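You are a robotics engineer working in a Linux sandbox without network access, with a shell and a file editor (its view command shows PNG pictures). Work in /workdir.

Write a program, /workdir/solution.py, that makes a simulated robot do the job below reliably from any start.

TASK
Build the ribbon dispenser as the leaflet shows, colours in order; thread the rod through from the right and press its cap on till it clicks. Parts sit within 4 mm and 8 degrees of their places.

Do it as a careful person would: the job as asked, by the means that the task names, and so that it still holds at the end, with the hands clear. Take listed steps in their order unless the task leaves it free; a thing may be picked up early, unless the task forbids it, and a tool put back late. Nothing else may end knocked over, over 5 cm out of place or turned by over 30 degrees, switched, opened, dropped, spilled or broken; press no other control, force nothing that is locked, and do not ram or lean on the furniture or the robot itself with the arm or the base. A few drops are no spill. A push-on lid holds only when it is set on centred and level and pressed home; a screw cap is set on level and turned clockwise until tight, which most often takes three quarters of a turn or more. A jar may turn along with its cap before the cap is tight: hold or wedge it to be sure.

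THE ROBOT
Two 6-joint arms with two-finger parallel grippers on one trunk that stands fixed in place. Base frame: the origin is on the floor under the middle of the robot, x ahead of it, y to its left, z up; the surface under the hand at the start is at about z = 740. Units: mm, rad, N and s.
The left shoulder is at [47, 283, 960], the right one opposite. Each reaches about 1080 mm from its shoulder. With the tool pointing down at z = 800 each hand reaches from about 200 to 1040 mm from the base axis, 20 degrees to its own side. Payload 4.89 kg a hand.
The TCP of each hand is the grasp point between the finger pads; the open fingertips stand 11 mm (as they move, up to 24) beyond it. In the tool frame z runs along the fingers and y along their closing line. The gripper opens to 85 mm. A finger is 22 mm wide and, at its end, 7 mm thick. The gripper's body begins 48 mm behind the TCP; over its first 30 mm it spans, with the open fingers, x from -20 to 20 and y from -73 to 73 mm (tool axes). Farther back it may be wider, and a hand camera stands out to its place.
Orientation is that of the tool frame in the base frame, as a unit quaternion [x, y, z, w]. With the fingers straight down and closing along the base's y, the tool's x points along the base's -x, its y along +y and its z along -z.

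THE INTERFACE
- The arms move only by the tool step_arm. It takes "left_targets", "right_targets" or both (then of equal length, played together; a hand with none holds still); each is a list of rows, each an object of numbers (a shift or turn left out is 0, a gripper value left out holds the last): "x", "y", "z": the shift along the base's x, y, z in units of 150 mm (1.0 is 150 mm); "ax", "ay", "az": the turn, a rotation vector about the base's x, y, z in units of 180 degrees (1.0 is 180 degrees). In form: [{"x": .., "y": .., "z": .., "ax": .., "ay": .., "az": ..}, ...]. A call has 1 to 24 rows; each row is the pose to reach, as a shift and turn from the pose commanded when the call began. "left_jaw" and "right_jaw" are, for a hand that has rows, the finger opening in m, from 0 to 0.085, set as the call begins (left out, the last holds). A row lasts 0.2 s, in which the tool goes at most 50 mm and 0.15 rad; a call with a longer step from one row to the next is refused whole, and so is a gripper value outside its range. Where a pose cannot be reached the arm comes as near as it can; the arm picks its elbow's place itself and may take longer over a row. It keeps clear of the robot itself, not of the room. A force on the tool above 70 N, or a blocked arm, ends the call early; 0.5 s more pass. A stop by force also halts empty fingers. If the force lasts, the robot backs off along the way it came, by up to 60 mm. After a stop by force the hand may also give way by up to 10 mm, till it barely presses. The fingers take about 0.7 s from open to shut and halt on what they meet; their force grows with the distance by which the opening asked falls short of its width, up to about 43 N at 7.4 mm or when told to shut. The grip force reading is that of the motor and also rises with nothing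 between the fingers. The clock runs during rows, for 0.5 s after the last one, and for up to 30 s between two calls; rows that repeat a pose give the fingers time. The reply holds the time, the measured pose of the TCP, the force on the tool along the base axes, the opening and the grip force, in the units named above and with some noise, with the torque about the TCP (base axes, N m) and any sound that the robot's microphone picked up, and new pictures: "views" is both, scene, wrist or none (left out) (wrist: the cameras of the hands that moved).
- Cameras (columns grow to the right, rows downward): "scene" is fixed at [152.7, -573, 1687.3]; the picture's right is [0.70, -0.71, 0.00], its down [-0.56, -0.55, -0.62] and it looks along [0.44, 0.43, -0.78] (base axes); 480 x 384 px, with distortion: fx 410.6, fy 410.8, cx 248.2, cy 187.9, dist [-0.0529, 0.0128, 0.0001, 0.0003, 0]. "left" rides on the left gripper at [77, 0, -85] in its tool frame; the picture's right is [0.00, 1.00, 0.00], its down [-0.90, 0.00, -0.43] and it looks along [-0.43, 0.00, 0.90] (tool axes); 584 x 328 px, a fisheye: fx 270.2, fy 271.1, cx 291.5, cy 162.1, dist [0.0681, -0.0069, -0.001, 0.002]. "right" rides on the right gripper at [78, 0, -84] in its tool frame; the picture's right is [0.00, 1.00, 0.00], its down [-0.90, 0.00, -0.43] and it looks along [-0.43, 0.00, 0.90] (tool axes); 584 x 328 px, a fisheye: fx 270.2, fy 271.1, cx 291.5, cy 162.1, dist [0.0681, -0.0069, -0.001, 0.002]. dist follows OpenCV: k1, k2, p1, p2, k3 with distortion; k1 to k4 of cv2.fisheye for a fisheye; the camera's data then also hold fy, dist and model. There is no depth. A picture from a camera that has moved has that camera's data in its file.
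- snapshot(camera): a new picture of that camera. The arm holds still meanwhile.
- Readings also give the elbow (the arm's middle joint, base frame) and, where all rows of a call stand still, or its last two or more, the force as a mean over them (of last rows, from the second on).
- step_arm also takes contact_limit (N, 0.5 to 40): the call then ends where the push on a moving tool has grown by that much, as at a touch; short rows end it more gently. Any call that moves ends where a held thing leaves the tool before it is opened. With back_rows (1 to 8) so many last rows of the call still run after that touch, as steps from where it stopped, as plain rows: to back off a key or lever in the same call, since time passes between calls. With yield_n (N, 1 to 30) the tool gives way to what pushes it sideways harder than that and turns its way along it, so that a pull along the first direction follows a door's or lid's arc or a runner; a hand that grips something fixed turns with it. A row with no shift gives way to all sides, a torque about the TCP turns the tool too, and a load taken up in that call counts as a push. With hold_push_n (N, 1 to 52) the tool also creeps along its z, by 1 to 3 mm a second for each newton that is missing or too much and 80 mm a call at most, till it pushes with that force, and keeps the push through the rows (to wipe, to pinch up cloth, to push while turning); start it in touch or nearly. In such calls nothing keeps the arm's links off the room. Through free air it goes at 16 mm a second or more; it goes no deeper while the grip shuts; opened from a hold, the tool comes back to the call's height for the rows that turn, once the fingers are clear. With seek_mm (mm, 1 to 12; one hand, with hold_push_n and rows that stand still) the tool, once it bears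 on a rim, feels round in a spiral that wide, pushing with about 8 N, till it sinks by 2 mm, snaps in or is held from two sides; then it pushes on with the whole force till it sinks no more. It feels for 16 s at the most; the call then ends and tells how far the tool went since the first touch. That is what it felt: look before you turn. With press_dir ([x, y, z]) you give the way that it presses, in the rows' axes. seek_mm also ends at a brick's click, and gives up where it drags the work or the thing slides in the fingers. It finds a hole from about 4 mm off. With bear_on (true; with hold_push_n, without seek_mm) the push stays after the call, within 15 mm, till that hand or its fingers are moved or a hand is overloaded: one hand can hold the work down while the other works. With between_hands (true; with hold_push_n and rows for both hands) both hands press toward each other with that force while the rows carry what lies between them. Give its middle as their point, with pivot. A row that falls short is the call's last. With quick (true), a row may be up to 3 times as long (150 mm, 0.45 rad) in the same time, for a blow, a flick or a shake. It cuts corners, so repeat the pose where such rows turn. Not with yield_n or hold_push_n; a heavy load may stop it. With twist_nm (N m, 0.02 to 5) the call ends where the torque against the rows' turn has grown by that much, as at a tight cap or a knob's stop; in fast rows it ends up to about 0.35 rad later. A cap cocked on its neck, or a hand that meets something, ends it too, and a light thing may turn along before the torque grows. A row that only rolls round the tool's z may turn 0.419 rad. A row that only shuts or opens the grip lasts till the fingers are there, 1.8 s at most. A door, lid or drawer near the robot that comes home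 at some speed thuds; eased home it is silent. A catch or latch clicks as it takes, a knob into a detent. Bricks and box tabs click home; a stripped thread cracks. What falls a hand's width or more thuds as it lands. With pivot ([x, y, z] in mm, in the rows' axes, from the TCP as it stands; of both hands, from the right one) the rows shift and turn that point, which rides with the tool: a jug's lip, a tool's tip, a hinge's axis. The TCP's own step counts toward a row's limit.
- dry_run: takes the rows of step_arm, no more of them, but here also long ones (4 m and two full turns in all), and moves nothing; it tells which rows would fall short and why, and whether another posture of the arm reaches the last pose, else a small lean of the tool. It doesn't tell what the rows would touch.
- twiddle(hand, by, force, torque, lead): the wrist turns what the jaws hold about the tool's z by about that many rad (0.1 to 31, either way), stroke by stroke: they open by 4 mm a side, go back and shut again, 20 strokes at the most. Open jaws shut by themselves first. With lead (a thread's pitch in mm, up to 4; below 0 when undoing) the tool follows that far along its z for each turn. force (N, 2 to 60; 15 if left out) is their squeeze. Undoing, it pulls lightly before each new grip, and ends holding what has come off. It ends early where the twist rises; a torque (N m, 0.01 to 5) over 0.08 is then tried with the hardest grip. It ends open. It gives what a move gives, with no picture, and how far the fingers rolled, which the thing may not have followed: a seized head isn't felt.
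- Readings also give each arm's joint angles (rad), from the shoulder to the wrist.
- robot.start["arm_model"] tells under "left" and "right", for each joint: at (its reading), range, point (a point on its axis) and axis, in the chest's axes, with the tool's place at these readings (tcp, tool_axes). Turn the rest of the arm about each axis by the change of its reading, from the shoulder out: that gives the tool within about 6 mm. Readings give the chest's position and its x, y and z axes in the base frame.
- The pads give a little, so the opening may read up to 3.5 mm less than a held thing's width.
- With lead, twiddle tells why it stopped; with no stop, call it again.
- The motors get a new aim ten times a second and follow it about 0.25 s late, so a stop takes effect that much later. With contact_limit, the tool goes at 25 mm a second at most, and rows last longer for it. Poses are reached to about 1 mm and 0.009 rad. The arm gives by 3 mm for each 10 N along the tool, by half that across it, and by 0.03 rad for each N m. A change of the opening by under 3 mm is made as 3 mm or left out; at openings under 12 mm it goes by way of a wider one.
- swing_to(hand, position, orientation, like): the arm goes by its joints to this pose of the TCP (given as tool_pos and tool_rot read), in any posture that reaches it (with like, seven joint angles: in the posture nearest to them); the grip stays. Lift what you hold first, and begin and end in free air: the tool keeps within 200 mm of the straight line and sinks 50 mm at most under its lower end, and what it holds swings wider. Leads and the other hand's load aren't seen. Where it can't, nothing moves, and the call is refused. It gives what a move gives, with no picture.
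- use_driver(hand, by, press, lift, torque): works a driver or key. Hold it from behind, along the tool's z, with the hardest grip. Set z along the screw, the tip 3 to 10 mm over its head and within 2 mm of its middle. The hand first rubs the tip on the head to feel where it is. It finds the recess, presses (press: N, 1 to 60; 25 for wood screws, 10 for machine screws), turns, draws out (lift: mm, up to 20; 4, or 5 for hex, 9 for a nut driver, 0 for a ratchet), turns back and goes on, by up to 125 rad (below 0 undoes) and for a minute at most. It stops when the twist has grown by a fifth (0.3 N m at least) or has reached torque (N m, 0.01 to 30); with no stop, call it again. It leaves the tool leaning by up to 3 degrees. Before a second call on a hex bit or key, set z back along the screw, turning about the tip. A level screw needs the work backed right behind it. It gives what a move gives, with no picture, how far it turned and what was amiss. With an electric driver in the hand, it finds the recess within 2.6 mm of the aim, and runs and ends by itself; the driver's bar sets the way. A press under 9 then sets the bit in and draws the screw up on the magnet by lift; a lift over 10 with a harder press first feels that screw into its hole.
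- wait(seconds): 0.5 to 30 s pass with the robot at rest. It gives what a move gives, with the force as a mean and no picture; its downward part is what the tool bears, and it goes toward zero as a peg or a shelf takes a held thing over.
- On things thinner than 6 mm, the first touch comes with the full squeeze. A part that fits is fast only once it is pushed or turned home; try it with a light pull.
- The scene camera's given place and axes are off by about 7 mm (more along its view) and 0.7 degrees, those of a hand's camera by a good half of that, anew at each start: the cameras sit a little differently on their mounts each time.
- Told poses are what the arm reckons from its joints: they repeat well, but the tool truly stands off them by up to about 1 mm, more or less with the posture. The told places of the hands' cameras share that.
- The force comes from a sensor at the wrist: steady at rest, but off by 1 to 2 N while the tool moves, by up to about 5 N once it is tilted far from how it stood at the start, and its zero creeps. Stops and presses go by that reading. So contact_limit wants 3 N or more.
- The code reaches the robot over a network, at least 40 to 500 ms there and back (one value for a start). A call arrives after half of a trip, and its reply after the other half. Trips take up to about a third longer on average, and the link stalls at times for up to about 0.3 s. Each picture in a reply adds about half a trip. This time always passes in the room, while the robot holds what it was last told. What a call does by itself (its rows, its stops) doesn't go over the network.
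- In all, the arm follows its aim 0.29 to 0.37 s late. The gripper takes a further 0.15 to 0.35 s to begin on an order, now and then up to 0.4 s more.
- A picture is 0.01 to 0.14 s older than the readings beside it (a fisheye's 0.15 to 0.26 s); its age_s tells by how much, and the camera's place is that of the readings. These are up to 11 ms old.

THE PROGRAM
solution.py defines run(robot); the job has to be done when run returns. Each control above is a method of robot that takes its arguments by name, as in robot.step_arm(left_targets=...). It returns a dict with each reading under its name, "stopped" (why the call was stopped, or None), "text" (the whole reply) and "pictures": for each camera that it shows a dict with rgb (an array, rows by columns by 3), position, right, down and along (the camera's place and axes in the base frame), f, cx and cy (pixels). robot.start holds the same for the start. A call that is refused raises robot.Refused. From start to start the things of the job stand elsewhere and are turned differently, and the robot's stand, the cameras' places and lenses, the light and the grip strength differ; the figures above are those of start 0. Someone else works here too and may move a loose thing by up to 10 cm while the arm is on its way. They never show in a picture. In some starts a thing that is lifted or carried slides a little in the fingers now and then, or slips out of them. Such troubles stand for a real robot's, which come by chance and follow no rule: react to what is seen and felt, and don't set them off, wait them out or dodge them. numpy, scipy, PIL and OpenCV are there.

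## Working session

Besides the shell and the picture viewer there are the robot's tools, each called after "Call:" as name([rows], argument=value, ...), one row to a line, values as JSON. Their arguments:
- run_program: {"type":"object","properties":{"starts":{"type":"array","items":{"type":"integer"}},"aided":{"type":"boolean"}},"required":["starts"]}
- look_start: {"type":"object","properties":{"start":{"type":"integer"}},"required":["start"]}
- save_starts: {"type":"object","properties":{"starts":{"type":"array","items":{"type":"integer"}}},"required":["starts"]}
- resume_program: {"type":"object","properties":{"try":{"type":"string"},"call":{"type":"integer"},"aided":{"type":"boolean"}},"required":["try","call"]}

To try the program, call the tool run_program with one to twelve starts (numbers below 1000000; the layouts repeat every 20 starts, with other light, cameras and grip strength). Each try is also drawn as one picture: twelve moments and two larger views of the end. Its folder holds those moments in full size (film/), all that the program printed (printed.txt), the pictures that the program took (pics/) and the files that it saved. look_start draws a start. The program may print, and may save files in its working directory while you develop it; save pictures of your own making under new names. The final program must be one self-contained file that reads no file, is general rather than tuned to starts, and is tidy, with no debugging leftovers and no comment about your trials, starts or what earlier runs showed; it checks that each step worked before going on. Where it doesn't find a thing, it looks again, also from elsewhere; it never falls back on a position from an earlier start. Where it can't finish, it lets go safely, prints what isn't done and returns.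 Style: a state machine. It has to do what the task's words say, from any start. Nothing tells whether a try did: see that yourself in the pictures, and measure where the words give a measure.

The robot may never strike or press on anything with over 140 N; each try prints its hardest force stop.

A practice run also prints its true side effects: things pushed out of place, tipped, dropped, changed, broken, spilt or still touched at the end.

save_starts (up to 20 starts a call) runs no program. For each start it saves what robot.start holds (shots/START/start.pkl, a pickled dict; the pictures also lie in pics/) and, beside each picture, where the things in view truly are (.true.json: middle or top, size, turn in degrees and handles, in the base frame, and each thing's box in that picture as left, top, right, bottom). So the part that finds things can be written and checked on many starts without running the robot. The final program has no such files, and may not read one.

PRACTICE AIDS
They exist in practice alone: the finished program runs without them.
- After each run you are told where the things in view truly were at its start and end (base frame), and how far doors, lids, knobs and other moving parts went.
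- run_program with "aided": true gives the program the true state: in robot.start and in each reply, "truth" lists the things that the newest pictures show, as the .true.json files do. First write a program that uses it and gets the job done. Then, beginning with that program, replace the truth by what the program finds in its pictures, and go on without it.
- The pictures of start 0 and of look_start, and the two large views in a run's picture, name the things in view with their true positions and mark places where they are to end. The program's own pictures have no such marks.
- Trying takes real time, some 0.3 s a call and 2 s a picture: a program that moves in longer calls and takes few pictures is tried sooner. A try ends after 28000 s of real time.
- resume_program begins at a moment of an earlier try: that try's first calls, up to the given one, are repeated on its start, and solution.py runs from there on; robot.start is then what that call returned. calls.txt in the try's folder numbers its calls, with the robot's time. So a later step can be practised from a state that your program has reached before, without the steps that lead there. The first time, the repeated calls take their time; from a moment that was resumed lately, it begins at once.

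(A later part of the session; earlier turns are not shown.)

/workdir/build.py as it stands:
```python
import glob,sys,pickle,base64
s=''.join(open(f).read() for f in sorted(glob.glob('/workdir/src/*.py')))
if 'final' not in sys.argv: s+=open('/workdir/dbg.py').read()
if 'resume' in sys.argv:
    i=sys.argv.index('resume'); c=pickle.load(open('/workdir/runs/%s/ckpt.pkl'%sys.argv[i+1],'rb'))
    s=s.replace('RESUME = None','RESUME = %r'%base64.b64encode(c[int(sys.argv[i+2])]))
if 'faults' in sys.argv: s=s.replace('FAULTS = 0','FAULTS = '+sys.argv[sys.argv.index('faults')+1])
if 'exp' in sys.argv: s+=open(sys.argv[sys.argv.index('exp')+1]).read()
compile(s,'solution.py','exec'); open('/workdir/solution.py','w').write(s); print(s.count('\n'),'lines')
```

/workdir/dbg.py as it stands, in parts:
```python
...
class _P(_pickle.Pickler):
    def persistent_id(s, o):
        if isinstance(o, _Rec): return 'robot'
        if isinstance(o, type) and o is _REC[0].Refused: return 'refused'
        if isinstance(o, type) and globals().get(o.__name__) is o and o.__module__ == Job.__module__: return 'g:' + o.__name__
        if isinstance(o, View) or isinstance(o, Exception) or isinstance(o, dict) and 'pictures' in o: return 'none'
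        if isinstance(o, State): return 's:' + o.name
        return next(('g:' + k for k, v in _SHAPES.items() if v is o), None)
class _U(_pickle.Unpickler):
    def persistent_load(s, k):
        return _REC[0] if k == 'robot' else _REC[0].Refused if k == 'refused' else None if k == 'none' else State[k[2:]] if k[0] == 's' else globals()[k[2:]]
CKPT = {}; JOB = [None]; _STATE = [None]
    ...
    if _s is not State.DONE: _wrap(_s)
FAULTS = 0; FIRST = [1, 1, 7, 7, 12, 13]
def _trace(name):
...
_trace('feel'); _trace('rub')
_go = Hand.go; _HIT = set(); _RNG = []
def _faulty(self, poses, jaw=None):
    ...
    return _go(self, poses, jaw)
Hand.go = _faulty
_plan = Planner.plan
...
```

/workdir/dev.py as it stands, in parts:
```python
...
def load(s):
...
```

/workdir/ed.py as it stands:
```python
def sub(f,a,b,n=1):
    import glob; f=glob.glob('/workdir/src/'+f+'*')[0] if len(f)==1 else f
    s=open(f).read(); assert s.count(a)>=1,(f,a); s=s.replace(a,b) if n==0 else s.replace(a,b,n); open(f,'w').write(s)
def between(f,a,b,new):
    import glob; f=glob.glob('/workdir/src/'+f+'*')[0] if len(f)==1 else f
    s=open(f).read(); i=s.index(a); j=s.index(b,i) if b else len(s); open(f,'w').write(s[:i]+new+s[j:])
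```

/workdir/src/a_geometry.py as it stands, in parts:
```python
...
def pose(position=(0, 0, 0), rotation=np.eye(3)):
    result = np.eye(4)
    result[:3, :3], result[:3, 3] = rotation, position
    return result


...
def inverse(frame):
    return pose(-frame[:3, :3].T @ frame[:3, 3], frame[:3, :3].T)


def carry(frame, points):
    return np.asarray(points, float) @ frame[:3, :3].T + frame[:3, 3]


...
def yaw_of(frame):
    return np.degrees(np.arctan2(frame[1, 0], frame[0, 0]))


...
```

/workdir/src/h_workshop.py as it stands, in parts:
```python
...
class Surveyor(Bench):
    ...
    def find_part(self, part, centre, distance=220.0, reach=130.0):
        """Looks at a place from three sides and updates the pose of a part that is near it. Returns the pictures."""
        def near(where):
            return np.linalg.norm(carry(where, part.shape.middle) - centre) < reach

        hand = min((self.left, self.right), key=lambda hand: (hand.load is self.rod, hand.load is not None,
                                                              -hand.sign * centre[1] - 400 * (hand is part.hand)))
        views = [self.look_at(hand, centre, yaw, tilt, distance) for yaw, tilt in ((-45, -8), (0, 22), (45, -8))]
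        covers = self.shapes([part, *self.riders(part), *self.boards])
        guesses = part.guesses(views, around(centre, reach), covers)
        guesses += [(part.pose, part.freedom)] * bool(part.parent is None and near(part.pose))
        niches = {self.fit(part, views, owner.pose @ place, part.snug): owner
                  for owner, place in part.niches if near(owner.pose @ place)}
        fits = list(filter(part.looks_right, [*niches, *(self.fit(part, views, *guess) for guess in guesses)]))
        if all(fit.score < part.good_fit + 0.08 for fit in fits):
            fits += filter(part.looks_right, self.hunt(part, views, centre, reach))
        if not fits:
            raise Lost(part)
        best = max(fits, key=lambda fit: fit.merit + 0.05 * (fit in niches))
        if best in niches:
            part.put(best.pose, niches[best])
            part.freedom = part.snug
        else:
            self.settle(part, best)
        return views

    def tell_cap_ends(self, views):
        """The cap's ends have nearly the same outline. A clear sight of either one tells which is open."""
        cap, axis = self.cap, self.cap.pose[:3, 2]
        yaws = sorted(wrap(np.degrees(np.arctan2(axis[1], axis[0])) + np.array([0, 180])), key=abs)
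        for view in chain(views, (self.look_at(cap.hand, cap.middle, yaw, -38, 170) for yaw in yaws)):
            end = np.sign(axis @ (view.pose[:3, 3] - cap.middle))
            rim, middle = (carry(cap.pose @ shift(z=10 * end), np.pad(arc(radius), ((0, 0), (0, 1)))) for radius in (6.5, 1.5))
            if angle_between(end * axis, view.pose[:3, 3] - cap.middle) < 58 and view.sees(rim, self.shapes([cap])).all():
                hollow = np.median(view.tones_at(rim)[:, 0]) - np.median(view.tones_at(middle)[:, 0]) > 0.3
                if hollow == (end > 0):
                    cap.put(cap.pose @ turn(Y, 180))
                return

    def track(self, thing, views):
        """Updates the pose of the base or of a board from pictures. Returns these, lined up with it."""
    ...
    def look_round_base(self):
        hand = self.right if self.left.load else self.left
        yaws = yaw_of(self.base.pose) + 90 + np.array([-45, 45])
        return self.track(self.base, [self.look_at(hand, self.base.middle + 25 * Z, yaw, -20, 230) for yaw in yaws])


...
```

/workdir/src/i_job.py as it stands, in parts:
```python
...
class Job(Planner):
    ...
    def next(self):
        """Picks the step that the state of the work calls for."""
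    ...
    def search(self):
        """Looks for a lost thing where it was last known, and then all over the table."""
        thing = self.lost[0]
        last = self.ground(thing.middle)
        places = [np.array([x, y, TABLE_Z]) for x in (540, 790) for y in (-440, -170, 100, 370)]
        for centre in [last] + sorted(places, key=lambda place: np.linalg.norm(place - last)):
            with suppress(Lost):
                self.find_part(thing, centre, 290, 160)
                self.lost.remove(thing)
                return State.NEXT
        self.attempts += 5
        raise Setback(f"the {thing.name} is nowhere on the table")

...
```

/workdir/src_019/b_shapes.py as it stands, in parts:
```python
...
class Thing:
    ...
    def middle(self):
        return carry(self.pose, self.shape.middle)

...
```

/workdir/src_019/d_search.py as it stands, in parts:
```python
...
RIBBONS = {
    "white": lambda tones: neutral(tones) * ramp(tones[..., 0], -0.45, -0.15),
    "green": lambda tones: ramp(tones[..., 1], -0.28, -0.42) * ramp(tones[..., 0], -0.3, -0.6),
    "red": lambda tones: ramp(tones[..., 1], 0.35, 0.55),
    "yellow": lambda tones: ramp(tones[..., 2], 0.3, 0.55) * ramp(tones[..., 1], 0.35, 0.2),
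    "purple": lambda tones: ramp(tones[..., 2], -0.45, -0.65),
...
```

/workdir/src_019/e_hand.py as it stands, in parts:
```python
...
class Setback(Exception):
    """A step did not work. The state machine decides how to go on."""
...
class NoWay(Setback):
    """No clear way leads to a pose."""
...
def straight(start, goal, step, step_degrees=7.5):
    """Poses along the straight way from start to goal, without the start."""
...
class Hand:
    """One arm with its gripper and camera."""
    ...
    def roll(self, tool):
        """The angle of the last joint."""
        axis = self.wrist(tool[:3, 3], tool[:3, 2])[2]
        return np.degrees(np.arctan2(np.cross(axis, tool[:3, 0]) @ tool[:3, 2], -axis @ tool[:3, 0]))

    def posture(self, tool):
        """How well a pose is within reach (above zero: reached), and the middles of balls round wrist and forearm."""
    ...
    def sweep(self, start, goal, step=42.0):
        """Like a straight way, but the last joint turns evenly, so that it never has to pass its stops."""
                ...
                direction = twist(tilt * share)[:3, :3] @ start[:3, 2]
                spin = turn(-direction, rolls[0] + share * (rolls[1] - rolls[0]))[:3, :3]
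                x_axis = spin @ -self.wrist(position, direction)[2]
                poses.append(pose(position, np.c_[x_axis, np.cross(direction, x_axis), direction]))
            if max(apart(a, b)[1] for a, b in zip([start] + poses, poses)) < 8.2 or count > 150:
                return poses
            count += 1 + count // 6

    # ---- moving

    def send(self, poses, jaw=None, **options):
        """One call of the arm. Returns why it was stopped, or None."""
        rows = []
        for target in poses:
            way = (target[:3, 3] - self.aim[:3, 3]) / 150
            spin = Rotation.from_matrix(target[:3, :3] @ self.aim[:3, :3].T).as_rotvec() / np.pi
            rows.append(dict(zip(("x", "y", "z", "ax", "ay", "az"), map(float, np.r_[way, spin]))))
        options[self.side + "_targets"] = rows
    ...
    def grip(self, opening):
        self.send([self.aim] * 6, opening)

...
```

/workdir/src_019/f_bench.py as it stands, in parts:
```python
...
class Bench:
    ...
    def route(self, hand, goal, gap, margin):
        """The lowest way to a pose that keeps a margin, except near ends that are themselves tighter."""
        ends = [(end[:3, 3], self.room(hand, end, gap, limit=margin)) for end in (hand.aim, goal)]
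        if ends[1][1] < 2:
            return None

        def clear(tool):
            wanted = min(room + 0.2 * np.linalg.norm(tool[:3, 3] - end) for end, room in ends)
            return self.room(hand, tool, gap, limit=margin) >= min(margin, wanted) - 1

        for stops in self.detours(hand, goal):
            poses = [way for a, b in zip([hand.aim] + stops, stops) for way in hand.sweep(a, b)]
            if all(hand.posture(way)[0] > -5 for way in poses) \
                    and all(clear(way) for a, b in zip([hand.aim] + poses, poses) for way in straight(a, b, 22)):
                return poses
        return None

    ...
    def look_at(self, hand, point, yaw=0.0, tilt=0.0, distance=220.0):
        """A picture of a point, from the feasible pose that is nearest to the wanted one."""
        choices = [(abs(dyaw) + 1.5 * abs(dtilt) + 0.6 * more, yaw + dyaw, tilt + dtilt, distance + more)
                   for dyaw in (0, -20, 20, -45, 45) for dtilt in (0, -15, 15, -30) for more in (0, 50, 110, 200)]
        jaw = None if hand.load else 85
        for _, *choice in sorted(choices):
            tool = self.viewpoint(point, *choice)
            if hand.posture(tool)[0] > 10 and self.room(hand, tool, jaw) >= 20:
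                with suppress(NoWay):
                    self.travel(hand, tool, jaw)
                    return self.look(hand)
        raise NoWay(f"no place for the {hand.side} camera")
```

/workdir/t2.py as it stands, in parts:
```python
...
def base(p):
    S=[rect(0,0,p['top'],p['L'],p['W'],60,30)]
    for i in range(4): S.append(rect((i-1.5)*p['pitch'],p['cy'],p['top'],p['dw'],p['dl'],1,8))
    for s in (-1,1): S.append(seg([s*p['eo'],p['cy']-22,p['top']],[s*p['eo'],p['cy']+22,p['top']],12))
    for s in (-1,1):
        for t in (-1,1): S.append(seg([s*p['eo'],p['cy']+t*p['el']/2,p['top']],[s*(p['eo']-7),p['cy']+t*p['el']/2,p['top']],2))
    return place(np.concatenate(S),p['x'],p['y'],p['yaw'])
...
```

```bash
cd /workdir && python - <<'E'
from ed import *
sub('h','[:, 0]) > 0.3','[:, 0]) > 0.22')
sub('/workdir/dbg.py',"        if isinstance(o, View) or","""        if type(o) is type(unit): return next(('r:' + k for k, v in RIBBONS.items() if v is o), None) or ('g:' + o.__name__ if globals().get(o.__name__) is o else None)
        if isinstance(o, View) or""")
sub('/workdir/dbg.py',"State[k[2:]] if k[0] == 's' else","State[k[2:]] if k[0] == 's' else RIBBONS[k[2:]] if k[0] == 'r' else")
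E
python build.py; (OMP_NUM_THREADS=1 python mock.py 0 -v > v/c1.txt 2>&1 & OMP_NUM_THREADS=1 python mock.py 13 -v > v/c2.txt 2>&1; wait); grep -E "leg|turning|: |calls|Error" v/c1.txt v/c2.txt -h | cut -c1-200
```

```text
2196 lines
turning: white roll [150.   8.  80.]
   leg 34 tilt [25, 23, 27, 34, 42, 49, 55, 58, 60, 59, 56, 50, 43, 34, 24, 12, 0] z [86, 85, 84, 84, 83, 83, 83, 83, 83, 84, 84, 85, 85, 86, 87, 88, 89]
   leg 13 tilt [7, 20, 34, 48, 62, 76, 89] z [78, 76, 75, 75, 75, 77, 79]
   leg 8 tilt [89, 89, 89, 90] z [117, 118, 119, 120]
turning: green roll [150.   8.  80.]
   leg 6 tilt [0, 0, 0] z [89, 89, 89]
   leg 12 tilt [7, 22, 37, 52, 67, 82] z [78, 76, 75, 75, 76, 78]
   leg 7 tilt [89, 89, 89, 89] z [117, 118, 119, 120]
turning: red roll [150.   8.  80.]
   leg 16 tilt [14, 17, 19, 20, 19, 16, 11, 4] z [46, 49, 53, 57, 62, 66, 71, 77]
   leg 12 tilt [7, 22, 37, 52, 67, 82] z [78, 76, 75, 75, 76, 78]
   leg 6 tilt [89, 89, 90] z [117, 118, 120]
turning: yellow roll [150.   8.  80.]
   leg 18 tilt [4, 13, 19, 22, 23, 22, 18, 13, 4] z [53, 54, 56, 59, 61, 65, 68, 73, 77]
   leg 12 tilt [7, 22, 37, 52, 67, 82] z [78, 76, 75, 75, 76, 78]
   leg 8 tilt [89, 89, 89, 89] z [87, 101, 113, 120]
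turning: purple roll [180.   8.  80.]
   leg 27 tilt [0, 4, 12, 19, 25, 29, 31, 31, 30, 26, 21, 14, 5, 0] z [63, 88, 87, 86, 85, 84, 84, 84, 84, 85, 86, 87, 88, 80]
   leg 12 tilt [7, 22, 37, 52, 67, 82] z [78, 76, 75, 75, 76, 78]
   leg 8 tilt [89, 89, 89, 89] z [87, 101, 113, 120]
0 calls 273 pics 97 clock 725 cpu 24
turning: white roll [150.   8.  80.]
   leg 8 tilt [18, 13, 8, 3] z [51, 59, 67, 75]
   leg 13 tilt [7, 20, 34, 48, 62, 76, 89] z [78, 76, 75, 75, 75, 77, 79]
   leg 8 tilt [89, 89, 89, 90] z [117, 118, 119, 120]
turning: green roll [150.   8.  80.]
   leg 9 tilt [0, 1, 2, 1, 0] z [89, 89, 89, 89, 80]
   leg 12 tilt [7, 22, 37, 52, 67, 82] z [78, 76, 75, 75, 76, 78]
   leg 7 tilt [89, 89, 89, 89] z [117, 118, 119, 120]
turning: red roll [150.   8.  80.]
   leg 40 tilt [25, 21, 24, 30, 38, 46, 53, 60, 64, 68, 69, 69, 66, 61, 55, 47, 37, 26, 13, 0] z [86, 85, 85, 84, 84, 84, 83, 83, 84, 84, 84, 84, 84, 85, 85, 86, 86, 87, 88, 89]
   leg 12 tilt [7, 22, 37, 52, 67, 82] z [78, 76, 75, 75, 76, 78]
   leg 6 tilt [89, 90, 90] z [117, 118, 120]
turning: yellow roll [150.   8.  80.]
   leg 27 tilt [5, 16, 26, 33, 39, 43, 44, 43, 40, 36, 29, 21, 11, 0] z [52, 53, 53, 55, 56, 57, 59, 61, 64, 66, 69, 72, 76, 79]
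   leg 12 tilt [7, 22, 37, 52, 67, 82] z [78, 76, 75, 75, 76, 78]
   leg 8 tilt [89, 89, 89, 89] z [87, 101, 113, 120]
turning: purple roll [180.   8.  80.]
   leg 25 tilt [5, 14, 22, 27, 32, 34, 34, 33, 29, 24, 18, 9, 0] z [39, 41, 43, 45, 48, 51, 54, 58, 61, 66, 70, 75, 79]
   leg 12 tilt [7, 22, 37, 52, 67, 82] z [78, 76, 75, 75, 76, 78]
   leg 7 tilt [89, 89, 89, 89] z [87, 101, 114, 120]
13 calls 288 pics 101 clock 771 cpu 26
```

```bash
cd /workdir && python - <<'E'
from ed import *
sub('e','''    # ---- moving
''','''    def way(self, start, goal):
        """With a load, the way that turns it least, if the wrist can follow that; else a sweep."""
        poses = straight(start, goal, 42)
        rolls = [self.roll(tool) for tool in [start] + poses]
        if self.load and abs(np.diff(rolls)).max() < 15 and all(self.posture(tool)[0] > 0 for tool in poses):
            return poses
        return self.sweep(start, goal)

    # ---- moving
''')
sub('f','for way in hand.sweep(a, b)]','for way in hand.way(a, b)]')
E
python build.py; (OMP_NUM_THREADS=1 python mock.py 0 -v > v/c1.txt 2>&1 & OMP_NUM_THREADS=1 python mock.py 13 -v > v/c2.txt 2>&1; wait); grep -E -A1 "turning|: |calls|Error" v/c1.txt v/c2.txt -h | grep -v "^--" | cut -c1-200
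```

```text
2204 lines
turning: white roll [150.   8.  80.]
   leg 34 tilt [25, 25, 27, 31, 37, 43, 49, 54, 60, 54, 47, 40, 33, 25, 16, 8, 0] z [86, 85, 85, 84, 83, 83, 83, 83, 83, 83, 84, 84, 85, 86, 87, 88, 89]
turning: green roll [150.   8.  80.]
   leg 6 tilt [0, 0, 0] z [89, 89, 89]
turning: red roll [150.   8.  80.]
   leg 19 tilt [14, 13, 12, 10, 8, 7, 5, 3, 1, 0] z [66, 87, 88, 88, 88, 89, 89, 89, 89, 80]
turning: yellow roll [150.   8.  80.]
   leg 18 tilt [0, 0, 0, 0, 0, 0, 0, 0, 0] z [54, 57, 60, 63, 66, 69, 72, 75, 78]
turning: purple roll [180.   8.  80.]
   leg 23 tilt [0, 0, 0, 0, 0, 0, 0, 0, 0, 0, 0, 0] z [63, 89, 89, 89, 89, 89, 89, 89, 89, 89, 89, 80]
0 calls 273 pics 97 clock 724 cpu 22
turning: white roll [150.   8.  80.]
   leg 8 tilt [18, 13, 8, 2] z [51, 59, 67, 75]
turning: green roll [150.   8.  80.]
   leg 9 tilt [0, 0, 0, 0, 0] z [89, 89, 89, 89, 80]
turning: red roll [150.   8.  80.]
   leg 40 tilt [25, 21, 24, 30, 38, 46, 53, 60, 64, 68, 69, 69, 66, 61, 55, 47, 37, 26, 13, 0] z [86, 85, 85, 84, 84, 84, 83, 83, 84, 84, 84, 84, 84, 85, 85, 86, 86, 87, 88, 89]
turning: yellow roll [150.   8.  80.]
   leg 25 tilt [0, 0, 0, 0, 0, 0, 0, 0, 0, 0, 0, 0, 0] z [89, 89, 89, 89, 89, 89, 89, 89, 89, 89, 89, 89, 80]
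turning: purple roll [180.   8.  80.]
   leg 28 tilt [0, 5, 14, 22, 27, 32, 34, 34, 33, 29, 24, 18, 9, 0] z [63, 88, 87, 86, 85, 84, 84, 84, 84, 84, 85, 86, 87, 89]
13 calls 287 pics 101 clock 769 cpu 24
```

```bash
cd /workdir && python - <<'E'
from ed import *
between('/workdir/dbg.py','_go = Hand.go;','Hand.go = _faulty','''_go = Hand.go; _HIT = {}; _RNG = []
def _faulty(self, poses, jaw=None):
    job = JOB[0]
    if FAULTS and self.load is job.part and self.load and _STATE[0] in ('lift', 'carry', 'line_up'):
        if not _RNG: _RNG.append(np.random.default_rng(int(abs(job.boards[0].middle[0]) * 100000))); _RNG.append(_RNG[0].choice(FIRST))
        r = _RNG[0]; load = self.load; i = job.parts.index(load)
        if i not in _HIT:
            hit = i >= _RNG[1] and r.random() < FAULTS * (2 if i > 11 else 1)
            _HIT[i] = int(r.integers(0, 26 if i < 7 else 48 if i < 12 else (10, 24, 16)[i - 12])) if hit else 10 ** 6
        k = _HIT[i]; _HIT[i] -= len(poses)
        if 0 <= k < len(poses):
            if k: _go(self, poses[:k])
            at = load.middle.round(); self.load = None; self.send((poses[k:k + 3] + [poses[-1]] * 3)[:3], load.hold.width + 20); self.load = load; self.grip(0)
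            print('FAULT: dropped', load.name, _STATE[0], 'row', k, 'of', len(poses), 'at', at, 'base', carry(inverse(job.base.pose), at).round(), 'up', load.pose[2, :3].round(1)); raise Setback('injected slip')
    return _go(self, poses, jaw)
''')
sub('/workdir/dbg.py','FIRST = [1, 1, 7, 7, 12, 13]','FIRST = [1, 1, 1, 7, 7, 12]')
E
python build.py; for i in 1 2 3 4 5 6 7 8 9 10 11 12 14 15 16 17 18 19; do echo $i; done | OMP_NUM_THREADS=1 xargs -P2 -I{} sh -c 'python mock.py {} 2>&1 | grep -v -E "turning: .*\[" | cut -c1-170'
```

```text
2207 lines
#165 TAKE red roll | plan: hold 2 right merit 14 up [0. 0. 1.] spot None
#279 INSPECT  | The dispenser is built.
2 calls 283 pics 101 clock 744 cpu 24
survey: base off by 14 
survey: guide off by 14 
#28 TAKE base | plan: hold 1 left merit 25 up [0. 0. 1.] spot None
#283 INSPECT  | The dispenser is built.
1 calls 287 pics 101 clock 763 cpu 26
#285 INSPECT  | The dispenser is built.
3 calls 289 pics 101 clock 774 cpu 25
survey: guide off by 12 
#286 INSPECT  | The dispenser is built.
4 calls 290 pics 101 clock 779 cpu 27
#168 TAKE red roll | plan: hold 1 right merit 17 up [0. 0. 1.] spot None
#282 INSPECT  | The dispenser is built.
5 calls 286 pics 101 clock 751 cpu 23
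#28 TAKE base | plan: hold 1 left merit 27 up [0. 0. 1.] spot None
#282 INSPECT  | The dispenser is built.
6 calls 286 pics 101 clock 753 cpu 25
#127 TAKE white roll | plan: hold 2 right merit 13 up [0. 0. 1.] spot None
#167 TAKE red roll | plan: hold 1 right merit 20 up [0. 0. 1.] spot None
#283 INSPECT  | The dispenser is built.
7 calls 287 pics 101 clock 763 cpu 26
#267 INSPECT  | The dispenser is built.
8 calls 271 pics 97 clock 709 cpu 23
survey: base off by 22 
#286 INSPECT  | The dispenser is built.
9 calls 290 pics 101 clock 774 cpu 25
#269 LOCATE guide | LOCATE: no place for the left camera
#272 LOCATE guide | LOCATE: no place for the left camera
#275 LOCATE guide | LOCATE: no place for the left camera
#278 LOCATE guide | LOCATE: no place for the left camera
#281 LOCATE guide | LOCATE: no place for the left camera
#284 LOCATE guide | LOCATE: no place for the left camera
#287 LOCATE guide | LOCATE: no place for the left camera
#290 LOCATE guide | LOCATE: no place for the left camera
#293 LOCATE guide | LOCATE: no place for the left camera
#296 LOCATE guide | LOCATE: no place for the left camera
#299 LOCATE guide | LOCATE: no place for the left camera
#302 LOCATE guide | LOCATE: no place for the left camera
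#305 LOCATE guide | LOCATE: no place for the left camera
#308 LOCATE guide | LOCATE: no place for the left camera
#311 LOCATE guide | LOCATE: no place for the left camera
#314 LOCATE guide | LOCATE: no place for the left camera
#317 LOCATE guide | LOCATE: no place for the left camera
#320 GIVE_UP guide | Not done: guide
10 calls 322 pics 108 clock 826 cpu 26
#283 INSPECT  | The dispenser is built.
11 calls 287 pics 101 clock 759 cpu 24
#125 TAKE white roll | plan: hold 2 right merit 3 up [0. 0. 1.] spot None
#268 TAKE guide | plan: hold 4 right merit 0 up [0. 1. 0.] spot [630. 145. 754.]
#298 INSPECT  | The dispenser is built.
12 calls 302 pics 105 clock 811 cpu 27
survey: base off by 17 
survey: guide off by 15 
#284 INSPECT  | The dispenser is built.
14 calls 288 pics 101 clock 768 cpu 26
survey: white roll off by 72 
#285 INSPECT  | The dispenser is built.
15 calls 289 pics 101 clock 778 cpu 26
survey: base off by 13 
#28 TAKE base | plan: hold 1 left merit 27 up [0. 0. 1.] spot None
#209 TAKE purple roll | plan: hold 1 right merit 22 up [0. 0. 1.] spot None
#282 INSPECT  | The dispenser is built.
16 calls 286 pics 101 clock 759 cpu 25
#28 TAKE base | plan: hold 1 left merit 27 up [0. 0. 1.] spot None
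#282 INSPECT  | The dispenser is built.
17 calls 286 pics 101 clock 765 cpu 26
#287 INSPECT  | The dispenser is built.
18 calls 291 pics 101 clock 789 cpu 25
#28 TAKE base | plan: hold 1 left merit 27 up [0. 0. 1.] spot None
#281 INSPECT  | The dispenser is built.
19 calls 285 pics 101 clock 754 cpu 24
```

```bash
cd /workdir && python - <<'E'
from ed import *
sub('f','''        raise NoWay(f"no place for the {hand.side} camera")
''','''        raise NoWay(f"no place for the {hand.side} camera")

    def look_round(self, hand, point, angles, distance):
        """Pictures of a point from those of some yaws and tilts that can be reached; two at the least."""
        views = []
        for yaw, tilt in angles:
            with suppress(NoWay):
                views.append(self.look_at(hand, point, yaw, tilt, distance))
        if len(views) < 2:
            raise NoWay(f"too few places for the {hand.side} camera")
        return views
''')
sub('h','views = [self.look_at(hand, centre, yaw, tilt, distance) for yaw, tilt in ((-45, -8), (0, 22), (45, -8))]','views = self.look_round(hand, centre, ((-45, -8), (0, 22), (45, -8)), distance)')
sub('h','''        yaws = yaw_of(self.base.pose) + 90 + np.array([-45, 45])
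        return self.track(self.base, [self.look_at(hand, self.base.middle + 25 * Z, yaw, -20, 230) for yaw in yaws])''','''        angles = [(yaw_of(self.base.pose) + yaw, -20) for yaw in (45, 135)]
        return self.track(self.base, self.look_round(hand, self.base.middle + 25 * Z, angles, 230))''')
sub('i','with suppress(Lost):','with suppress(Lost, NoWay):')
E
python build.py; python mock.py 10 | grep -v "turning: .*\["; python build.py faults 0.45
```

```text
2217 lines
#271 TAKE guide | plan: hold 1 left merit 16 up [0. 0. 1.] spot None
#285 INSPECT  | The dispenser is built.
10 calls 289 pics 100 clock 780 cpu 25
2217 lines
```

Call:
run_program(starts=[24,25,26,27,28,29,30,31,33,34,35,36], aided=true)

```text
start 24: the program ran to its end; ended at 1032 s after 287 calls; force stops 0; side effects: none; picture: runs/020_start24/film.png
truly, at the start (base frame, mm): dispenser base middle [694.0, -156.0, 758.0], turned -86.0 degrees; end plate middle [740.0, 256.0, 776.0], turned -94.0 degrees; end plate middle [736.0, 196.0, 776.0], turned -94.0 degrees; plywood divider middle [820.0, 251.0, 773.0], turned -94.0 degrees; plywood divider middle [817.0, 197.0, 773.0], turned -94.0 degrees; plywood divider middle [813.0, 143.0, 773.0], turned -94.0 degrees; plywood divider middle [809.0, 89.0, 773.0], turned -94.0 degrees; taped ribbon roll middle [863.0, -449.0, 766.0], turned 134.0 degrees; taped ribbon roll middle [733.0, -355.0, 766.0], turned -92.0 degrees; taped ribbon roll middle [903.0, -325.0, 760.0], turned -130.0 degrees; taped ribbon roll middle [697.0, -460.0, 766.0], turned -176.0 degrees; taped ribbon roll middle [857.0, -43.0, 752.0], turned 80.0 degrees; headed rod middle [644.0, -399.0, 768.0], turned -93.0 degrees; ribbon guide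 middle [589.0, 199.0, 765.0], turned 56.0 degrees; rod cap middle [766.0, 138.0, 764.0], turned -159.0 degrees; ribbon board middle [746.0, -400.0, 755.0], turned -92.0 degrees
truly, at the end (base frame, mm): dispenser base middle [665.0, -121.0, 758.0], turned -89.0 degrees; end plate middle [671.0, -39.0, 784.0], turned -89.0 degrees; end plate middle [675.0, -203.0, 784.0], turned -89.0 degrees; plywood divider middle [820.0, 251.0, 773.0], turned -94.0 degrees; plywood divider middle [817.0, 197.0, 773.0], turned -94.0 degrees; plywood divider middle [682.0, -105.0, 779.0], turned -89.0 degrees; plywood divider middle [672.0, -73.0, 781.0], turned -89.0 degrees; taped ribbon roll middle [863.0, -449.0, 766.0], turned 134.0 degrees; taped ribbon roll middle [733.0, -355.0, 766.0], turned -92.0 degrees; taped ribbon roll middle [903.0, -325.0, 760.0], turned -130.0 degrees; taped ribbon roll middle [697.0, -460.0, 766.0], turned -176.0 degrees; taped ribbon roll middle [857.0, -43.0, 752.0], turned 80.0 degrees; headed rod middle [644.0, -399.0, 768.0], turned -93.0 degrees; ribbon guide middle [589.0, 199.0, 765.0], turned 56.0 degrees; rod cap middle [766.0, 138.0, 764.0], turned -159.0 degrees; ribbon board middle [746.0, -400.0, 755.0], turned -92.0 degrees
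de
END calls 287 real 1268 cpu 358 clock 1031.7
                                                                                                                                                                                                                                                                                                                                                                                                                                                                                                                                                                                                                                                                                                                                                                                                                                                                                                                                                                                                                                                                                                                                                                                                                                                                                                                                                                                                                                                                                                                                                                                                                                                                                                                                                                                                                                                                                                                                                                                                                                                                                                                                                                                                                                                                                                                                                                                                                                                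                                                                                                  .

start 25: the program ran to its end; ended at 1457 s after 527 calls; force stops 0; side effects: none; picture: runs/020_start25/film.png
truly, at the start (base frame, mm): dispenser base middle [648.0, -56.0, 758.0], turned 86.0 degrees; end plate middle [587.0, 299.0, 776.0], turned -90.0 degrees; end plate middle [587.0, 238.0, 776.0], turned -90.0 degrees; plywood divider middle [667.0, 299.0, 773.0], turned -90.0 degrees; plywood divider middle [667.0, 245.0, 773.0], turned -90.0 degrees; plywood divider middle [667.0, 191.0, 773.0], turned -90.0 degrees; plywood divider middle [667.0, 137.0, 773.0], turned -90.0 degrees; taped ribbon roll middle [628.0, -537.0, 752.0], turned -85.0 degrees; taped ribbon roll middle [532.0, -295.0, 766.0], turned -88.0 degrees; taped ribbon roll middle [388.0, -384.0, 752.0], turned -21.0 degrees; taped ribbon roll middle [535.0, -385.0, 766.0], turned -88.0 degrees; taped ribbon roll middle [500.0, -138.0, 752.0], turned 85.0 degrees; headed rod middle [447.0, -345.0, 768.0], turned -92.0 degrees; ribbon guide middle [422.0, 38.0, 753.0], turned 93.0 degrees; rod cap middle [613.0, 210.0, 764.0], turned -175.0 degrees; ribbon board middle [549.0, -340.0, 755.0], turned -88.0 degrees
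truly, at the end (base frame, mm): dispenser base middle [605.0, -21.0, 758.0], turned -90.0 degrees; end plate middle [613.0, 61.0, 784.0], turned -90.0 degrees; end plate middle [614.0, -103.0, 784.0], turned -90.0 degrees; plywood divider middle [613.0, -69.0, 781.0], turned -90.0 degrees; plywood divider middle [613.0, -37.0, 781.0], turned -90.0 degrees; taped ribbon roll middle [614.0, 44.0, 790.0], turned -180.0 degrees; taped ribbon roll middle [614.0, 11.0, 790.0], turned 0.0 degrees; taped ribbon roll middle [612.0, -20.0, 790.0], turned 0.0 degrees; taped ribbon roll middle [620.0, -175.0, 768.0], turned 0.0 degrees; taped ribbon roll middle [500.0, -138.0, 752.0], turned 85.0 degrees; headed rod middle [447.0, -345.0, 768.0], turned -92.0 degrees; ribbon guide middle [422.0, 38.0, 753.0], turned 93.0 degrees; rod cap middle [613.0, 210.0, 764.0], turned -175.0 degrees; ribbon board middle [549.0, -340.0, 755.0], turned -88.0 degrees; satin petal box middle [460.0, -755.0, 755.0], turned -91.0 degrees; hair clip box middle [560.0, -755.0, 756.0], turned -90.0 degrees
de
END calls 527 real 1496 cpu 305 clock 1456.4
                                                                                                                                                                                                                                                                                                                                                                                                                                                                                                                                                                                                                                                                                                                                                                                                                                                                                                                                                                                                                                                                                                                                                                                                                                                                                                        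                                                                                                                                                                                                                                                                                                                                                                                                                                                                                                                                                                                                                                                                                                                                                                                                                                                                                                                                                                                                                                                                                                                                                                                                                                          .

start 26: the program ran to its end; ended at 1333 s after 546 calls; force stops 0; side effects: none; picture: runs/020_start26/film.png
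truly, at the start (base frame, mm): dispenser base middle [563.0, 50.0, 758.0], turned 150.0 degrees; end plate middle [633.0, 469.0, 776.0], turned -98.0 degrees; end plate middle [624.0, 408.0, 776.0], turned -98.0 degrees; plywood divider middle [712.0, 458.0, 773.0], turned -98.0 degrees; plywood divider middle [704.0, 404.0, 773.0], turned -98.0 degrees; plywood divider middle [697.0, 351.0, 773.0], turned -98.0 degrees; plywood divider middle [690.0, 297.0, 773.0], turned -98.0 degrees; taped ribbon roll middle [661.0, -375.0, 752.0], turned -132.0 degrees; taped ribbon roll middle [580.0, -150.0, 766.0], turned -94.0 degrees; taped ribbon roll middle [745.0, -267.0, 759.0], turned 147.0 degrees; taped ribbon roll middle [574.0, -240.0, 766.0], turned -94.0 degrees; taped ribbon roll middle [738.0, 5.0, 752.0], turned 103.0 degrees; headed rod middle [490.0, -190.0, 768.0], turned -97.0 degrees; ribbon guide middle [419.0, 276.0, 753.0], turned -102.0 degrees; rod cap middle [569.0, 371.0, 764.0], turned 93.0 degrees; ribbon board middle [592.0, -196.0, 755.0], turned -94.0 degrees
truly, at the end (base frame, mm): dispenser base middle [605.0, 55.0, 758.0], turned -90.0 degrees; end plate middle [613.0, 137.0, 784.0], turned -90.0 degrees; end plate middle [613.0, -27.0, 784.0], turned -90.0 degrees; plywood divider middle [613.0, 7.0, 781.0], turned -90.0 degrees; plywood divider middle [613.0, 39.0, 781.0], turned -90.0 degrees; taped ribbon roll middle [613.0, 120.0, 790.0], turned 0.0 degrees; taped ribbon roll middle [613.0, 87.0, 790.0], turned -180.0 degrees; taped ribbon roll middle [612.0, 56.0, 790.0], turned -180.0 degrees; taped ribbon roll middle [614.0, 24.0, 790.0], turned 0.0 degrees; taped ribbon roll middle [614.0, -7.0, 790.0], turned 180.0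 degrees; headed rod middle [614.0, 52.0, 789.0], turned 180.0 degrees; ribbon guide middle [563.0, 55.0, 775.0], turned -90.0 degrees; rod cap middle [614.0, 151.0, 789.0], turned 180.0 degrees; satin petal box middle [460.0, -605.0, 755.0], turned -91.0 degrees; hair clip box middle [560.0, -605.0, 756.0], turned -90.0 degrees; shipping label middle [665.0, -650.0, 815.0], turned -90.0 degrees
t.
END calls 546 real 1291 cpu 136 clock 1333.1
                                                                                                                                                                                                                                                                                                                                                                                                                                                                                                                                                                                                                                                                                                                                                                                                                                                                                                                                                                                                                                                                                                                                                                                                                                                                                                                                                                                                                                                                                                                                                                                                                                                                                                                                                                                                                                                                                                                                                                                                                                 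                                                                                                                                                                                                                                                                                                                                                                                                                                                                                                                 .

start 27: the program ran to its end; ended at 1472 s after 497 calls; force stops 0; side effects: none; picture: runs/020_start27/film.png
truly, at the start (base frame, mm): dispenser base middle [664.0, -80.0, 758.0], turned 47.0 degrees; end plate middle [739.0, 289.0, 776.0], turned -92.0 degrees; end plate middle [737.0, 228.0, 776.0], turned -92.0 degrees; plywood divider middle [819.0, 286.0, 773.0], turned -92.0 degrees; plywood divider middle [817.0, 232.0, 773.0], turned -92.0 degrees; plywood divider middle [815.0, 178.0, 773.0], turned -92.0 degrees; plywood divider middle [813.0, 124.0, 773.0], turned -92.0 degrees; taped ribbon roll middle [809.0, -488.0, 752.0], turned -38.0 degrees; taped ribbon roll middle [673.0, -318.0, 766.0], turned -114.0 degrees; taped ribbon roll middle [500.0, -310.0, 752.0], turned -16.0 degrees; taped ribbon roll middle [635.0, -419.0, 766.0], turned -96.0 degrees; taped ribbon roll middle [865.0, -158.0, 752.0], turned 66.0 degrees; headed rod middle [553.0, -366.0, 768.0], turned -100.0 degrees; ribbon guide middle [614.0, 245.0, 767.0], turned -121.0 degrees; rod cap middle [742.0, 163.0, 764.0], turned -82.0 degrees; ribbon board middle [654.0, -376.0, 755.0], turned -96.0 degrees
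truly, at the end (base frame, mm): dispenser base middle [654.0, -84.0, 758.0], turned -90.0 degrees; end plate middle [661.0, -2.0, 784.0], turned -90.0 degrees; end plate middle [662.0, -166.0, 784.0], turned 90.0 degrees; plywood divider middle [819.0, 286.0, 773.0], turned -92.0 degrees; plywood divider middle [667.0, -100.0, 785.0], turned -89.0 degrees; plywood divider middle [662.0, -68.0, 781.0], turned -89.0 degrees; plywood divider middle [662.0, -36.0, 781.0], turned -89.0 degrees; taped ribbon roll middle [809.0, -488.0, 752.0], turned -38.0 degrees; taped ribbon roll middle [673.0, -318.0, 766.0], turned -114.0 degrees; taped ribbon roll middle [500.0, -310.0, 752.0], turned -16.0 degrees; taped ribbon roll middle [635.0, -419.0, 766.0], turned -96.0 degrees; headed rod middle [553.0, -366.0, 768.0], turned -100.0 degrees; ribbon guide middle [614.0, 245.0, 767.0], turned -121.0 degrees; rod cap middle [742.0, 163.0, 764.0], turned -82.0 degrees; ribbon board middle [654.0, -376.0, 755.0], turned -96.0 degrees; satin petal box middle [560.0, -755.0, 755.0], turned -91.0 degrees
de
END calls 497 real 1605 cpu 417 clock 1471.5
                                                                                                                                                                                                                                                                                                                                                                                                                                                                                                                                                                                                                                                                                                                                                                                                                                                                                                                                                                                                                                                                                                                                                                                                                                                                                           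                                                                                                                                                                                                                                                                                                                                                                                                                                                                                                                                                                                                                                                                                                                                                                                                                                                                                                                                                                                                                                                                                                                                                                                                                                                       .

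start 28: the program ran to its end; ended at 955 s after 411 calls; force stops 0; side effects: none; picture: runs/020_start28/film.png
truly, at the start (base frame, mm): dispenser base middle [622.0, 7.0, 758.0], turned -90.0 degrees; end plate middle [594.0, 418.0, 776.0], turned -85.0 degrees; end plate middle [599.0, 357.0, 776.0], turned -85.0 degrees; plywood divider middle [673.0, 426.0, 773.0], turned -85.0 degrees; plywood divider middle [678.0, 372.0, 773.0], turned -85.0 degrees; plywood divider middle [683.0, 318.0, 773.0], turned -85.0 degrees; plywood divider middle [688.0, 264.0, 773.0], turned -85.0 degrees; taped ribbon roll middle [584.0, -399.0, 759.0], turned 84.0 degrees; taped ribbon roll middle [598.0, -201.0, 766.0], turned 49.0 degrees; taped ribbon roll middle [472.0, -36.0, 752.0], turned 8.0 degrees; taped ribbon roll middle [589.0, -301.0, 766.0], turned -102.0 degrees; taped ribbon roll middle [412.0, -219.0, 752.0], turned -80.0 degrees; headed rod middle [513.0, -241.0, 768.0], turned -106.0 degrees; ribbon guide middle [486.0, 147.0, 761.0], turned -99.0 degrees; rod cap middle [583.0, 314.0, 764.0], turned -10.0 degrees; divider board middle [596.0, 337.0, 747.0], turned -85.0 degrees
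truly, at the end (base frame, mm): dispenser base middle [622.0, 7.0, 758.0], turned -90.0 degrees; end plate middle [630.0, 89.0, 784.0], turned -90.0 degrees; end plate middle [630.0, -75.0, 784.0], turned -90.0 degrees; plywood divider middle [630.0, -41.0, 781.0], turned -90.0 degrees; plywood divider middle [630.0, -9.0, 781.0], turned -90.0 degrees; plywood divider middle [630.0, 23.0, 781.0], turned -90.0 degrees; plywood divider middle [630.0, 55.0, 781.0], turned -90.0 degrees; taped ribbon roll middle [630.0, 71.0, 790.0], turned -180.0 degrees; taped ribbon roll middle [631.0, 39.0, 790.0], turned -180.0 degrees; taped ribbon roll middle [630.0, 7.0, 790.0], turned 0.0 degrees; taped ribbon roll middle [631.0, -25.0, 790.0], turned 0.0 degrees; taped ribbon roll middle [631.0, -56.0, 790.0], turned 0.0 degrees; headed rod middle [630.0, 4.0, 789.0], turned -89.0 degrees; ribbon guide middle [580.0, 7.0, 775.0], turned -90.0 degrees; rod cap middle [630.0, 103.0, 789.0], turned 0.0 degrees; satin petal box middle [460.0, -655.0, 755.0], turned -91.0 degrees
lt.
END calls 411 real 1070 cpu 116 clock 954.6
                                                                                                                                                                                                                                                                                                                                                                                                                                                                                                                                                                                                                                                                                                                                                                                                                                                                                                                                                                                                                                                                                                                                                                                                                                                                                                                   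                                                                                                                                                                                                                                                                                                                                                                                                                                                                                                                                                                                                                                                                                                                                                                                                                                                                                                                                                                                                                                                                                                                                                                                                                               .

start 29: the program ran to its end; ended at 1350 s after 487 calls; force stops 0; side effects: none; picture: runs/020_start29/film.png
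truly, at the start (base frame, mm): dispenser base middle [712.0, 95.0, 758.0], turned -157.0 degrees; end plate middle [751.0, 459.0, 776.0], turned -94.0 degrees; end plate middle [747.0, 398.0, 776.0], turned -94.0 degrees; plywood divider middle [831.0, 453.0, 773.0], turned -94.0 degrees; plywood divider middle [827.0, 400.0, 773.0], turned -94.0 degrees; plywood divider middle [824.0, 346.0, 773.0], turned -94.0 degrees; plywood divider middle [821.0, 292.0, 773.0], turned -94.0 degrees; taped ribbon roll middle [714.0, -378.0, 752.0], turned -139.0 degrees; taped ribbon roll middle [708.0, -147.0, 766.0], turned -90.0 degrees; taped ribbon roll middle [811.0, -232.0, 766.0], turned -42.0 degrees; taped ribbon roll middle [690.0, -239.0, 766.0], turned -62.0 degrees; taped ribbon roll middle [849.0, -376.0, 752.0], turned 148.0 degrees; headed rod middle [621.0, -195.0, 768.0], turned -92.0 degrees; ribbon guide middle [563.0, 283.0, 753.0], turned 94.0 degrees; rod cap middle [715.0, 360.0, 764.0], turned 47.0 degrees; divider board middle [741.0, 378.0, 747.0], turned -94.0 degrees
truly, at the end (base frame, mm): dispenser base middle [692.0, 92.0, 758.0], turned -90.0 degrees; end plate middle [701.0, 174.0, 784.0], turned -90.0 degrees; end plate middle [700.0, 10.0, 784.0], turned -90.0 degrees; plywood divider middle [700.0, 44.0, 781.0], turned -90.0 degrees; plywood divider middle [700.0, 76.0, 781.0], turned -90.0 degrees; taped ribbon roll middle [701.0, 157.0, 790.0], turned 0.0 degrees; taped ribbon roll middle [701.0, 125.0, 790.0], turned 180.0 degrees; taped ribbon roll middle [700.0, 93.0, 790.0], turned 180.0 degrees; taped ribbon roll middle [699.0, 61.0, 790.0], turned 180.0 degrees; taped ribbon roll middle [700.0, 29.0, 790.0], turned 0.0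 degrees; headed rod middle [701.0, 89.0, 789.0], turned 0.0 degrees; ribbon guide middle [650.0, 93.0, 775.0], turned -90.0 degrees; rod cap middle [701.0, 189.0, 789.0], turned 180.0 degrees; satin petal box middle [610.0, -605.0, 755.0], turned -91.0 degrees; hair clip box middle [710.0, -605.0, 756.0], turned -90.0 degrees; divider board middle [741.0, 378.0, 747.0], turned -94.0 degrees
t.
END calls 487 real 1268 cpu 127 clock 1349.6
                                                                                                                                                                                                                                                                                                                                                                                                                                                                                                                                                                                                                                                                                                                                                                                                                                                                                                                                                                                                                                                                                                                                                                                                                                                                                                                                                                                                                                                                                                                                                                                                                                                                                                                                                                                                                                                                                                                                                                                                                                     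                                                                                                                                                                                                                                                                                                                                                                                                                                                                                                             .

start 30: the program ran to its end; ended at 1619 s after 635 calls; force stops 0; side effects: none; picture: runs/020_start30/film.png
truly, at the start (base frame, mm): dispenser base middle [764.0, -17.0, 758.0], turned -141.0 degrees; end plate middle [842.0, 336.0, 776.0], turned -101.0 degrees; end plate middle [831.0, 276.0, 776.0], turned -101.0 degrees; plywood divider middle [921.0, 321.0, 773.0], turned -101.0 degrees; plywood divider middle [911.0, 268.0, 773.0], turned -101.0 degrees; plywood divider middle [901.0, 215.0, 773.0], turned -101.0 degrees; plywood divider middle [891.0, 162.0, 773.0], turned -101.0 degrees; taped ribbon roll middle [852.0, -492.0, 752.0], turned -70.0 degrees; taped ribbon roll middle [748.0, -254.0, 766.0], turned 89.0 degrees; taped ribbon roll middle [881.0, -361.0, 766.0], turned 111.0 degrees; taped ribbon roll middle [758.0, -368.0, 766.0], turned -158.0 degrees; taped ribbon roll middle [890.0, -228.0, 766.0], turned 175.0 degrees; headed rod middle [676.0, -323.0, 768.0], turned -86.0 degrees; ribbon guide middle [963.0, 163.0, 753.0], turned -111.0 degrees; rod cap middle [770.0, 239.0, 764.0], turned 106.0 degrees; ribbon board middle [778.0, -315.0, 755.0], turned -87.0 degrees
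truly, at the end (base frame, mm): dispenser base middle [680.0, -48.0, 758.0], turned -90.0 degrees; end plate middle [688.0, 34.0, 784.0], turned 90.0 degrees; end plate middle [688.0, -130.0, 784.0], turned 90.0 degrees; plywood divider middle [688.0, -96.0, 781.0], turned -90.0 degrees; plywood divider middle [688.0, -64.0, 781.0], turned -90.0 degrees; taped ribbon roll middle [689.0, 16.0, 790.0], turned 0.0 degrees; taped ribbon roll middle [687.0, -16.0, 790.0], turned 180.0 degrees; taped ribbon roll middle [688.0, -47.0, 790.0], turned 180.0 degrees; taped ribbon roll middle [687.0, -80.0, 790.0], turned 0.0 degrees; taped ribbon roll middle [688.0, -111.0, 790.0], turned 0.0 degrees; headed rod middle [688.0, -51.0, 789.0], turned -88.0 degrees; ribbon guide middle [638.0, -48.0, 775.0], turned -90.0 degrees; rod cap middle [688.0, 48.0, 789.0], turned 0.0 degrees; satin petal box middle [660.0, -705.0, 755.0], turned -91.0 degrees; ribbon board middle [778.0, -315.0, 755.0], turned -87.0 degrees
t.
END calls 635 real 1517 cpu 192 clock 1618.5
                                                                                                                                                                                                                                                                                                                                                                                                                                                                                                                                                                                                                                                                                                                                                                                                                                                                                                                                                                                                                                                                                                                                                                                                                                                                                                                                                                                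                                                                                                                                                                                                                                                                                                                                                                                                                                                                                                                                                                                                                                                                                                                                                                                                                                                                                                                                                                                                                                                                                                                                                                  .

start 31: the program ran to its end; ended at 912 s after 337 calls; force stops 0; side effects: none; picture: runs/020_start31/film.png
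truly, at the start (base frame, mm): dispenser base middle [718.0, -3.0, 758.0], turned 89.0 degrees; end plate middle [677.0, 349.0, 776.0], turned -93.0 degrees; end plate middle [674.0, 289.0, 776.0], turned -93.0 degrees; plywood divider middle [757.0, 345.0, 773.0], turned -93.0 degrees; plywood divider middle [754.0, 291.0, 773.0], turned -93.0 degrees; plywood divider middle [751.0, 237.0, 773.0], turned -93.0 degrees; plywood divider middle [748.0, 184.0, 773.0], turned -93.0 degrees; taped ribbon roll middle [662.0, -495.0, 752.0], turned -45.0 degrees; taped ribbon roll middle [660.0, -286.0, 766.0], turned -104.0 degrees; taped ribbon roll middle [746.0, -389.0, 766.0], turned -6.0 degrees; taped ribbon roll middle [637.0, -374.0, 766.0], turned -104.0 degrees; taped ribbon roll middle [558.0, -64.0, 752.0], turned -5.0 degrees; headed rod middle [564.0, -310.0, 768.0], turned -106.0 degrees; ribbon guide middle [550.0, 326.0, 767.0], turned 84.0 degrees; rod cap middle [655.0, 257.0, 764.0], turned 52.0 degrees; ribbon board middle [663.0, -334.0, 755.0], turned -104.0 degrees
truly, at the end (base frame, mm): dispenser base middle [685.0, -14.0, 758.0], turned -90.0 degrees; end plate middle [694.0, 68.0, 784.0], turned -89.0 degrees; end plate middle [693.0, -96.0, 784.0], turned -90.0 degrees; plywood divider middle [749.0, 355.0, 773.0], turned -90.0 degrees; plywood divider middle [749.0, 301.0, 773.0], turned -90.0 degrees; plywood divider middle [749.0, 247.0, 773.0], turned -90.0 degrees; plywood divider middle [688.0, 34.0, 785.0], turned -90.0 degrees; taped ribbon roll middle [662.0, -495.0, 752.0], turned -45.0 degrees; taped ribbon roll middle [660.0, -286.0, 766.0], turned -104.0 degrees; taped ribbon roll middle [746.0, -389.0, 766.0], turned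 -6.0 degrees; taped ribbon roll middle [637.0, -374.0, 766.0], turned -104.0 degrees; taped ribbon roll middle [558.0, -64.0, 752.0], turned -5.0 degrees; headed rod middle [564.0, -310.0, 768.0], turned -106.0 degrees; ribbon guide middle [544.0, 325.0, 767.0], turned 87.0 degrees; rod cap middle [652.0, 262.0, 764.0], turned 55.0 degrees; ribbon board middle [663.0, -334.0, 755.0], turned -104.0 degrees
ide
END calls 337 real 1151 cpu 168 clock 912.3
                                                                                                                                                                                                                                                                                                                                                                                                                                                                                                                                                                                                                                                                                                                                                                                                                                                                                                                                                                                                                                                                                                                                                                                                                                                                                                                                                                                                                                                                                                                                                                                                                                                                                                                                                                                                                                                                                                                                                                                                                      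                                                                                                                                                                                                                                                                                                                                                                                                                                                                                                                            .

start 33: the program ran to its end; ended at 1136 s after 486 calls; force stops 0; side effects: none; picture: runs/020_start33/film.png
truly, at the start (base frame, mm): dispenser base middle [564.0, -154.0, 758.0], turned 50.0 degrees; end plate middle [620.0, 237.0, 776.0], turned -84.0 degrees; end plate middle [626.0, 176.0, 776.0], turned -84.0 degrees; plywood divider middle [700.0, 245.0, 773.0], turned -84.0 degrees; plywood divider middle [705.0, 191.0, 773.0], turned -84.0 degrees; plywood divider middle [711.0, 138.0, 773.0], turned -84.0 degrees; plywood divider middle [716.0, 84.0, 773.0], turned -84.0 degrees; taped ribbon roll middle [645.0, -541.0, 762.0], turned 87.0 degrees; taped ribbon roll middle [526.0, -389.0, 766.0], turned -2.0 degrees; taped ribbon roll middle [713.0, -377.0, 763.0], turned -16.0 degrees; taped ribbon roll middle [562.0, -460.0, 766.0], turned -88.0 degrees; taped ribbon roll middle [759.0, -266.0, 752.0], turned 167.0 degrees; headed rod middle [473.0, -421.0, 768.0], turned -90.0 degrees; ribbon guide middle [712.0, 303.0, 753.0], turned -167.0 degrees; rod cap middle [634.0, 97.0, 764.0], turned -84.0 degrees; divider board middle [623.0, 156.0, 747.0], turned -84.0 degrees
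truly, at the end (base frame, mm): dispenser base middle [640.0, -90.0, 758.0], turned -90.0 degrees; end plate middle [648.0, -8.0, 784.0], turned -90.0 degrees; end plate middle [647.0, -172.0, 784.0], turned -90.0 degrees; plywood divider middle [647.0, -138.0, 781.0], turned -90.0 degrees; plywood divider middle [648.0, -106.0, 781.0], turned -90.0 degrees; taped ribbon roll middle [648.0, -27.0, 790.0], turned 180.0 degrees; taped ribbon roll middle [647.0, -58.0, 790.0], turned 0.0 degrees; taped ribbon roll middle [647.0, -90.0, 790.0], turned -179.0 degrees; taped ribbon roll middle [648.0, -122.0, 790.0], turned 0.0 degrees; taped ribbon roll middle [647.0, -153.0, 790.0], turned -180.0 degrees; headed rod middle [648.0, -93.0, 789.0], turned 0.0 degrees; ribbon guide middle [598.0, -90.0, 775.0], turned -90.0 degrees; rod cap middle [648.0, 6.0, 789.0], turned 0.0 degrees; ribbon board middle [575.0, -415.0, 755.0], turned -88.0 degrees; satin petal box middle [460.0, -805.0, 755.0], turned -91.0 degrees; hair clip box middle [560.0, -805.0, 756.0], turned -90.0 degrees
t.
END calls 486 real 1165 cpu 123 clock 1136.3
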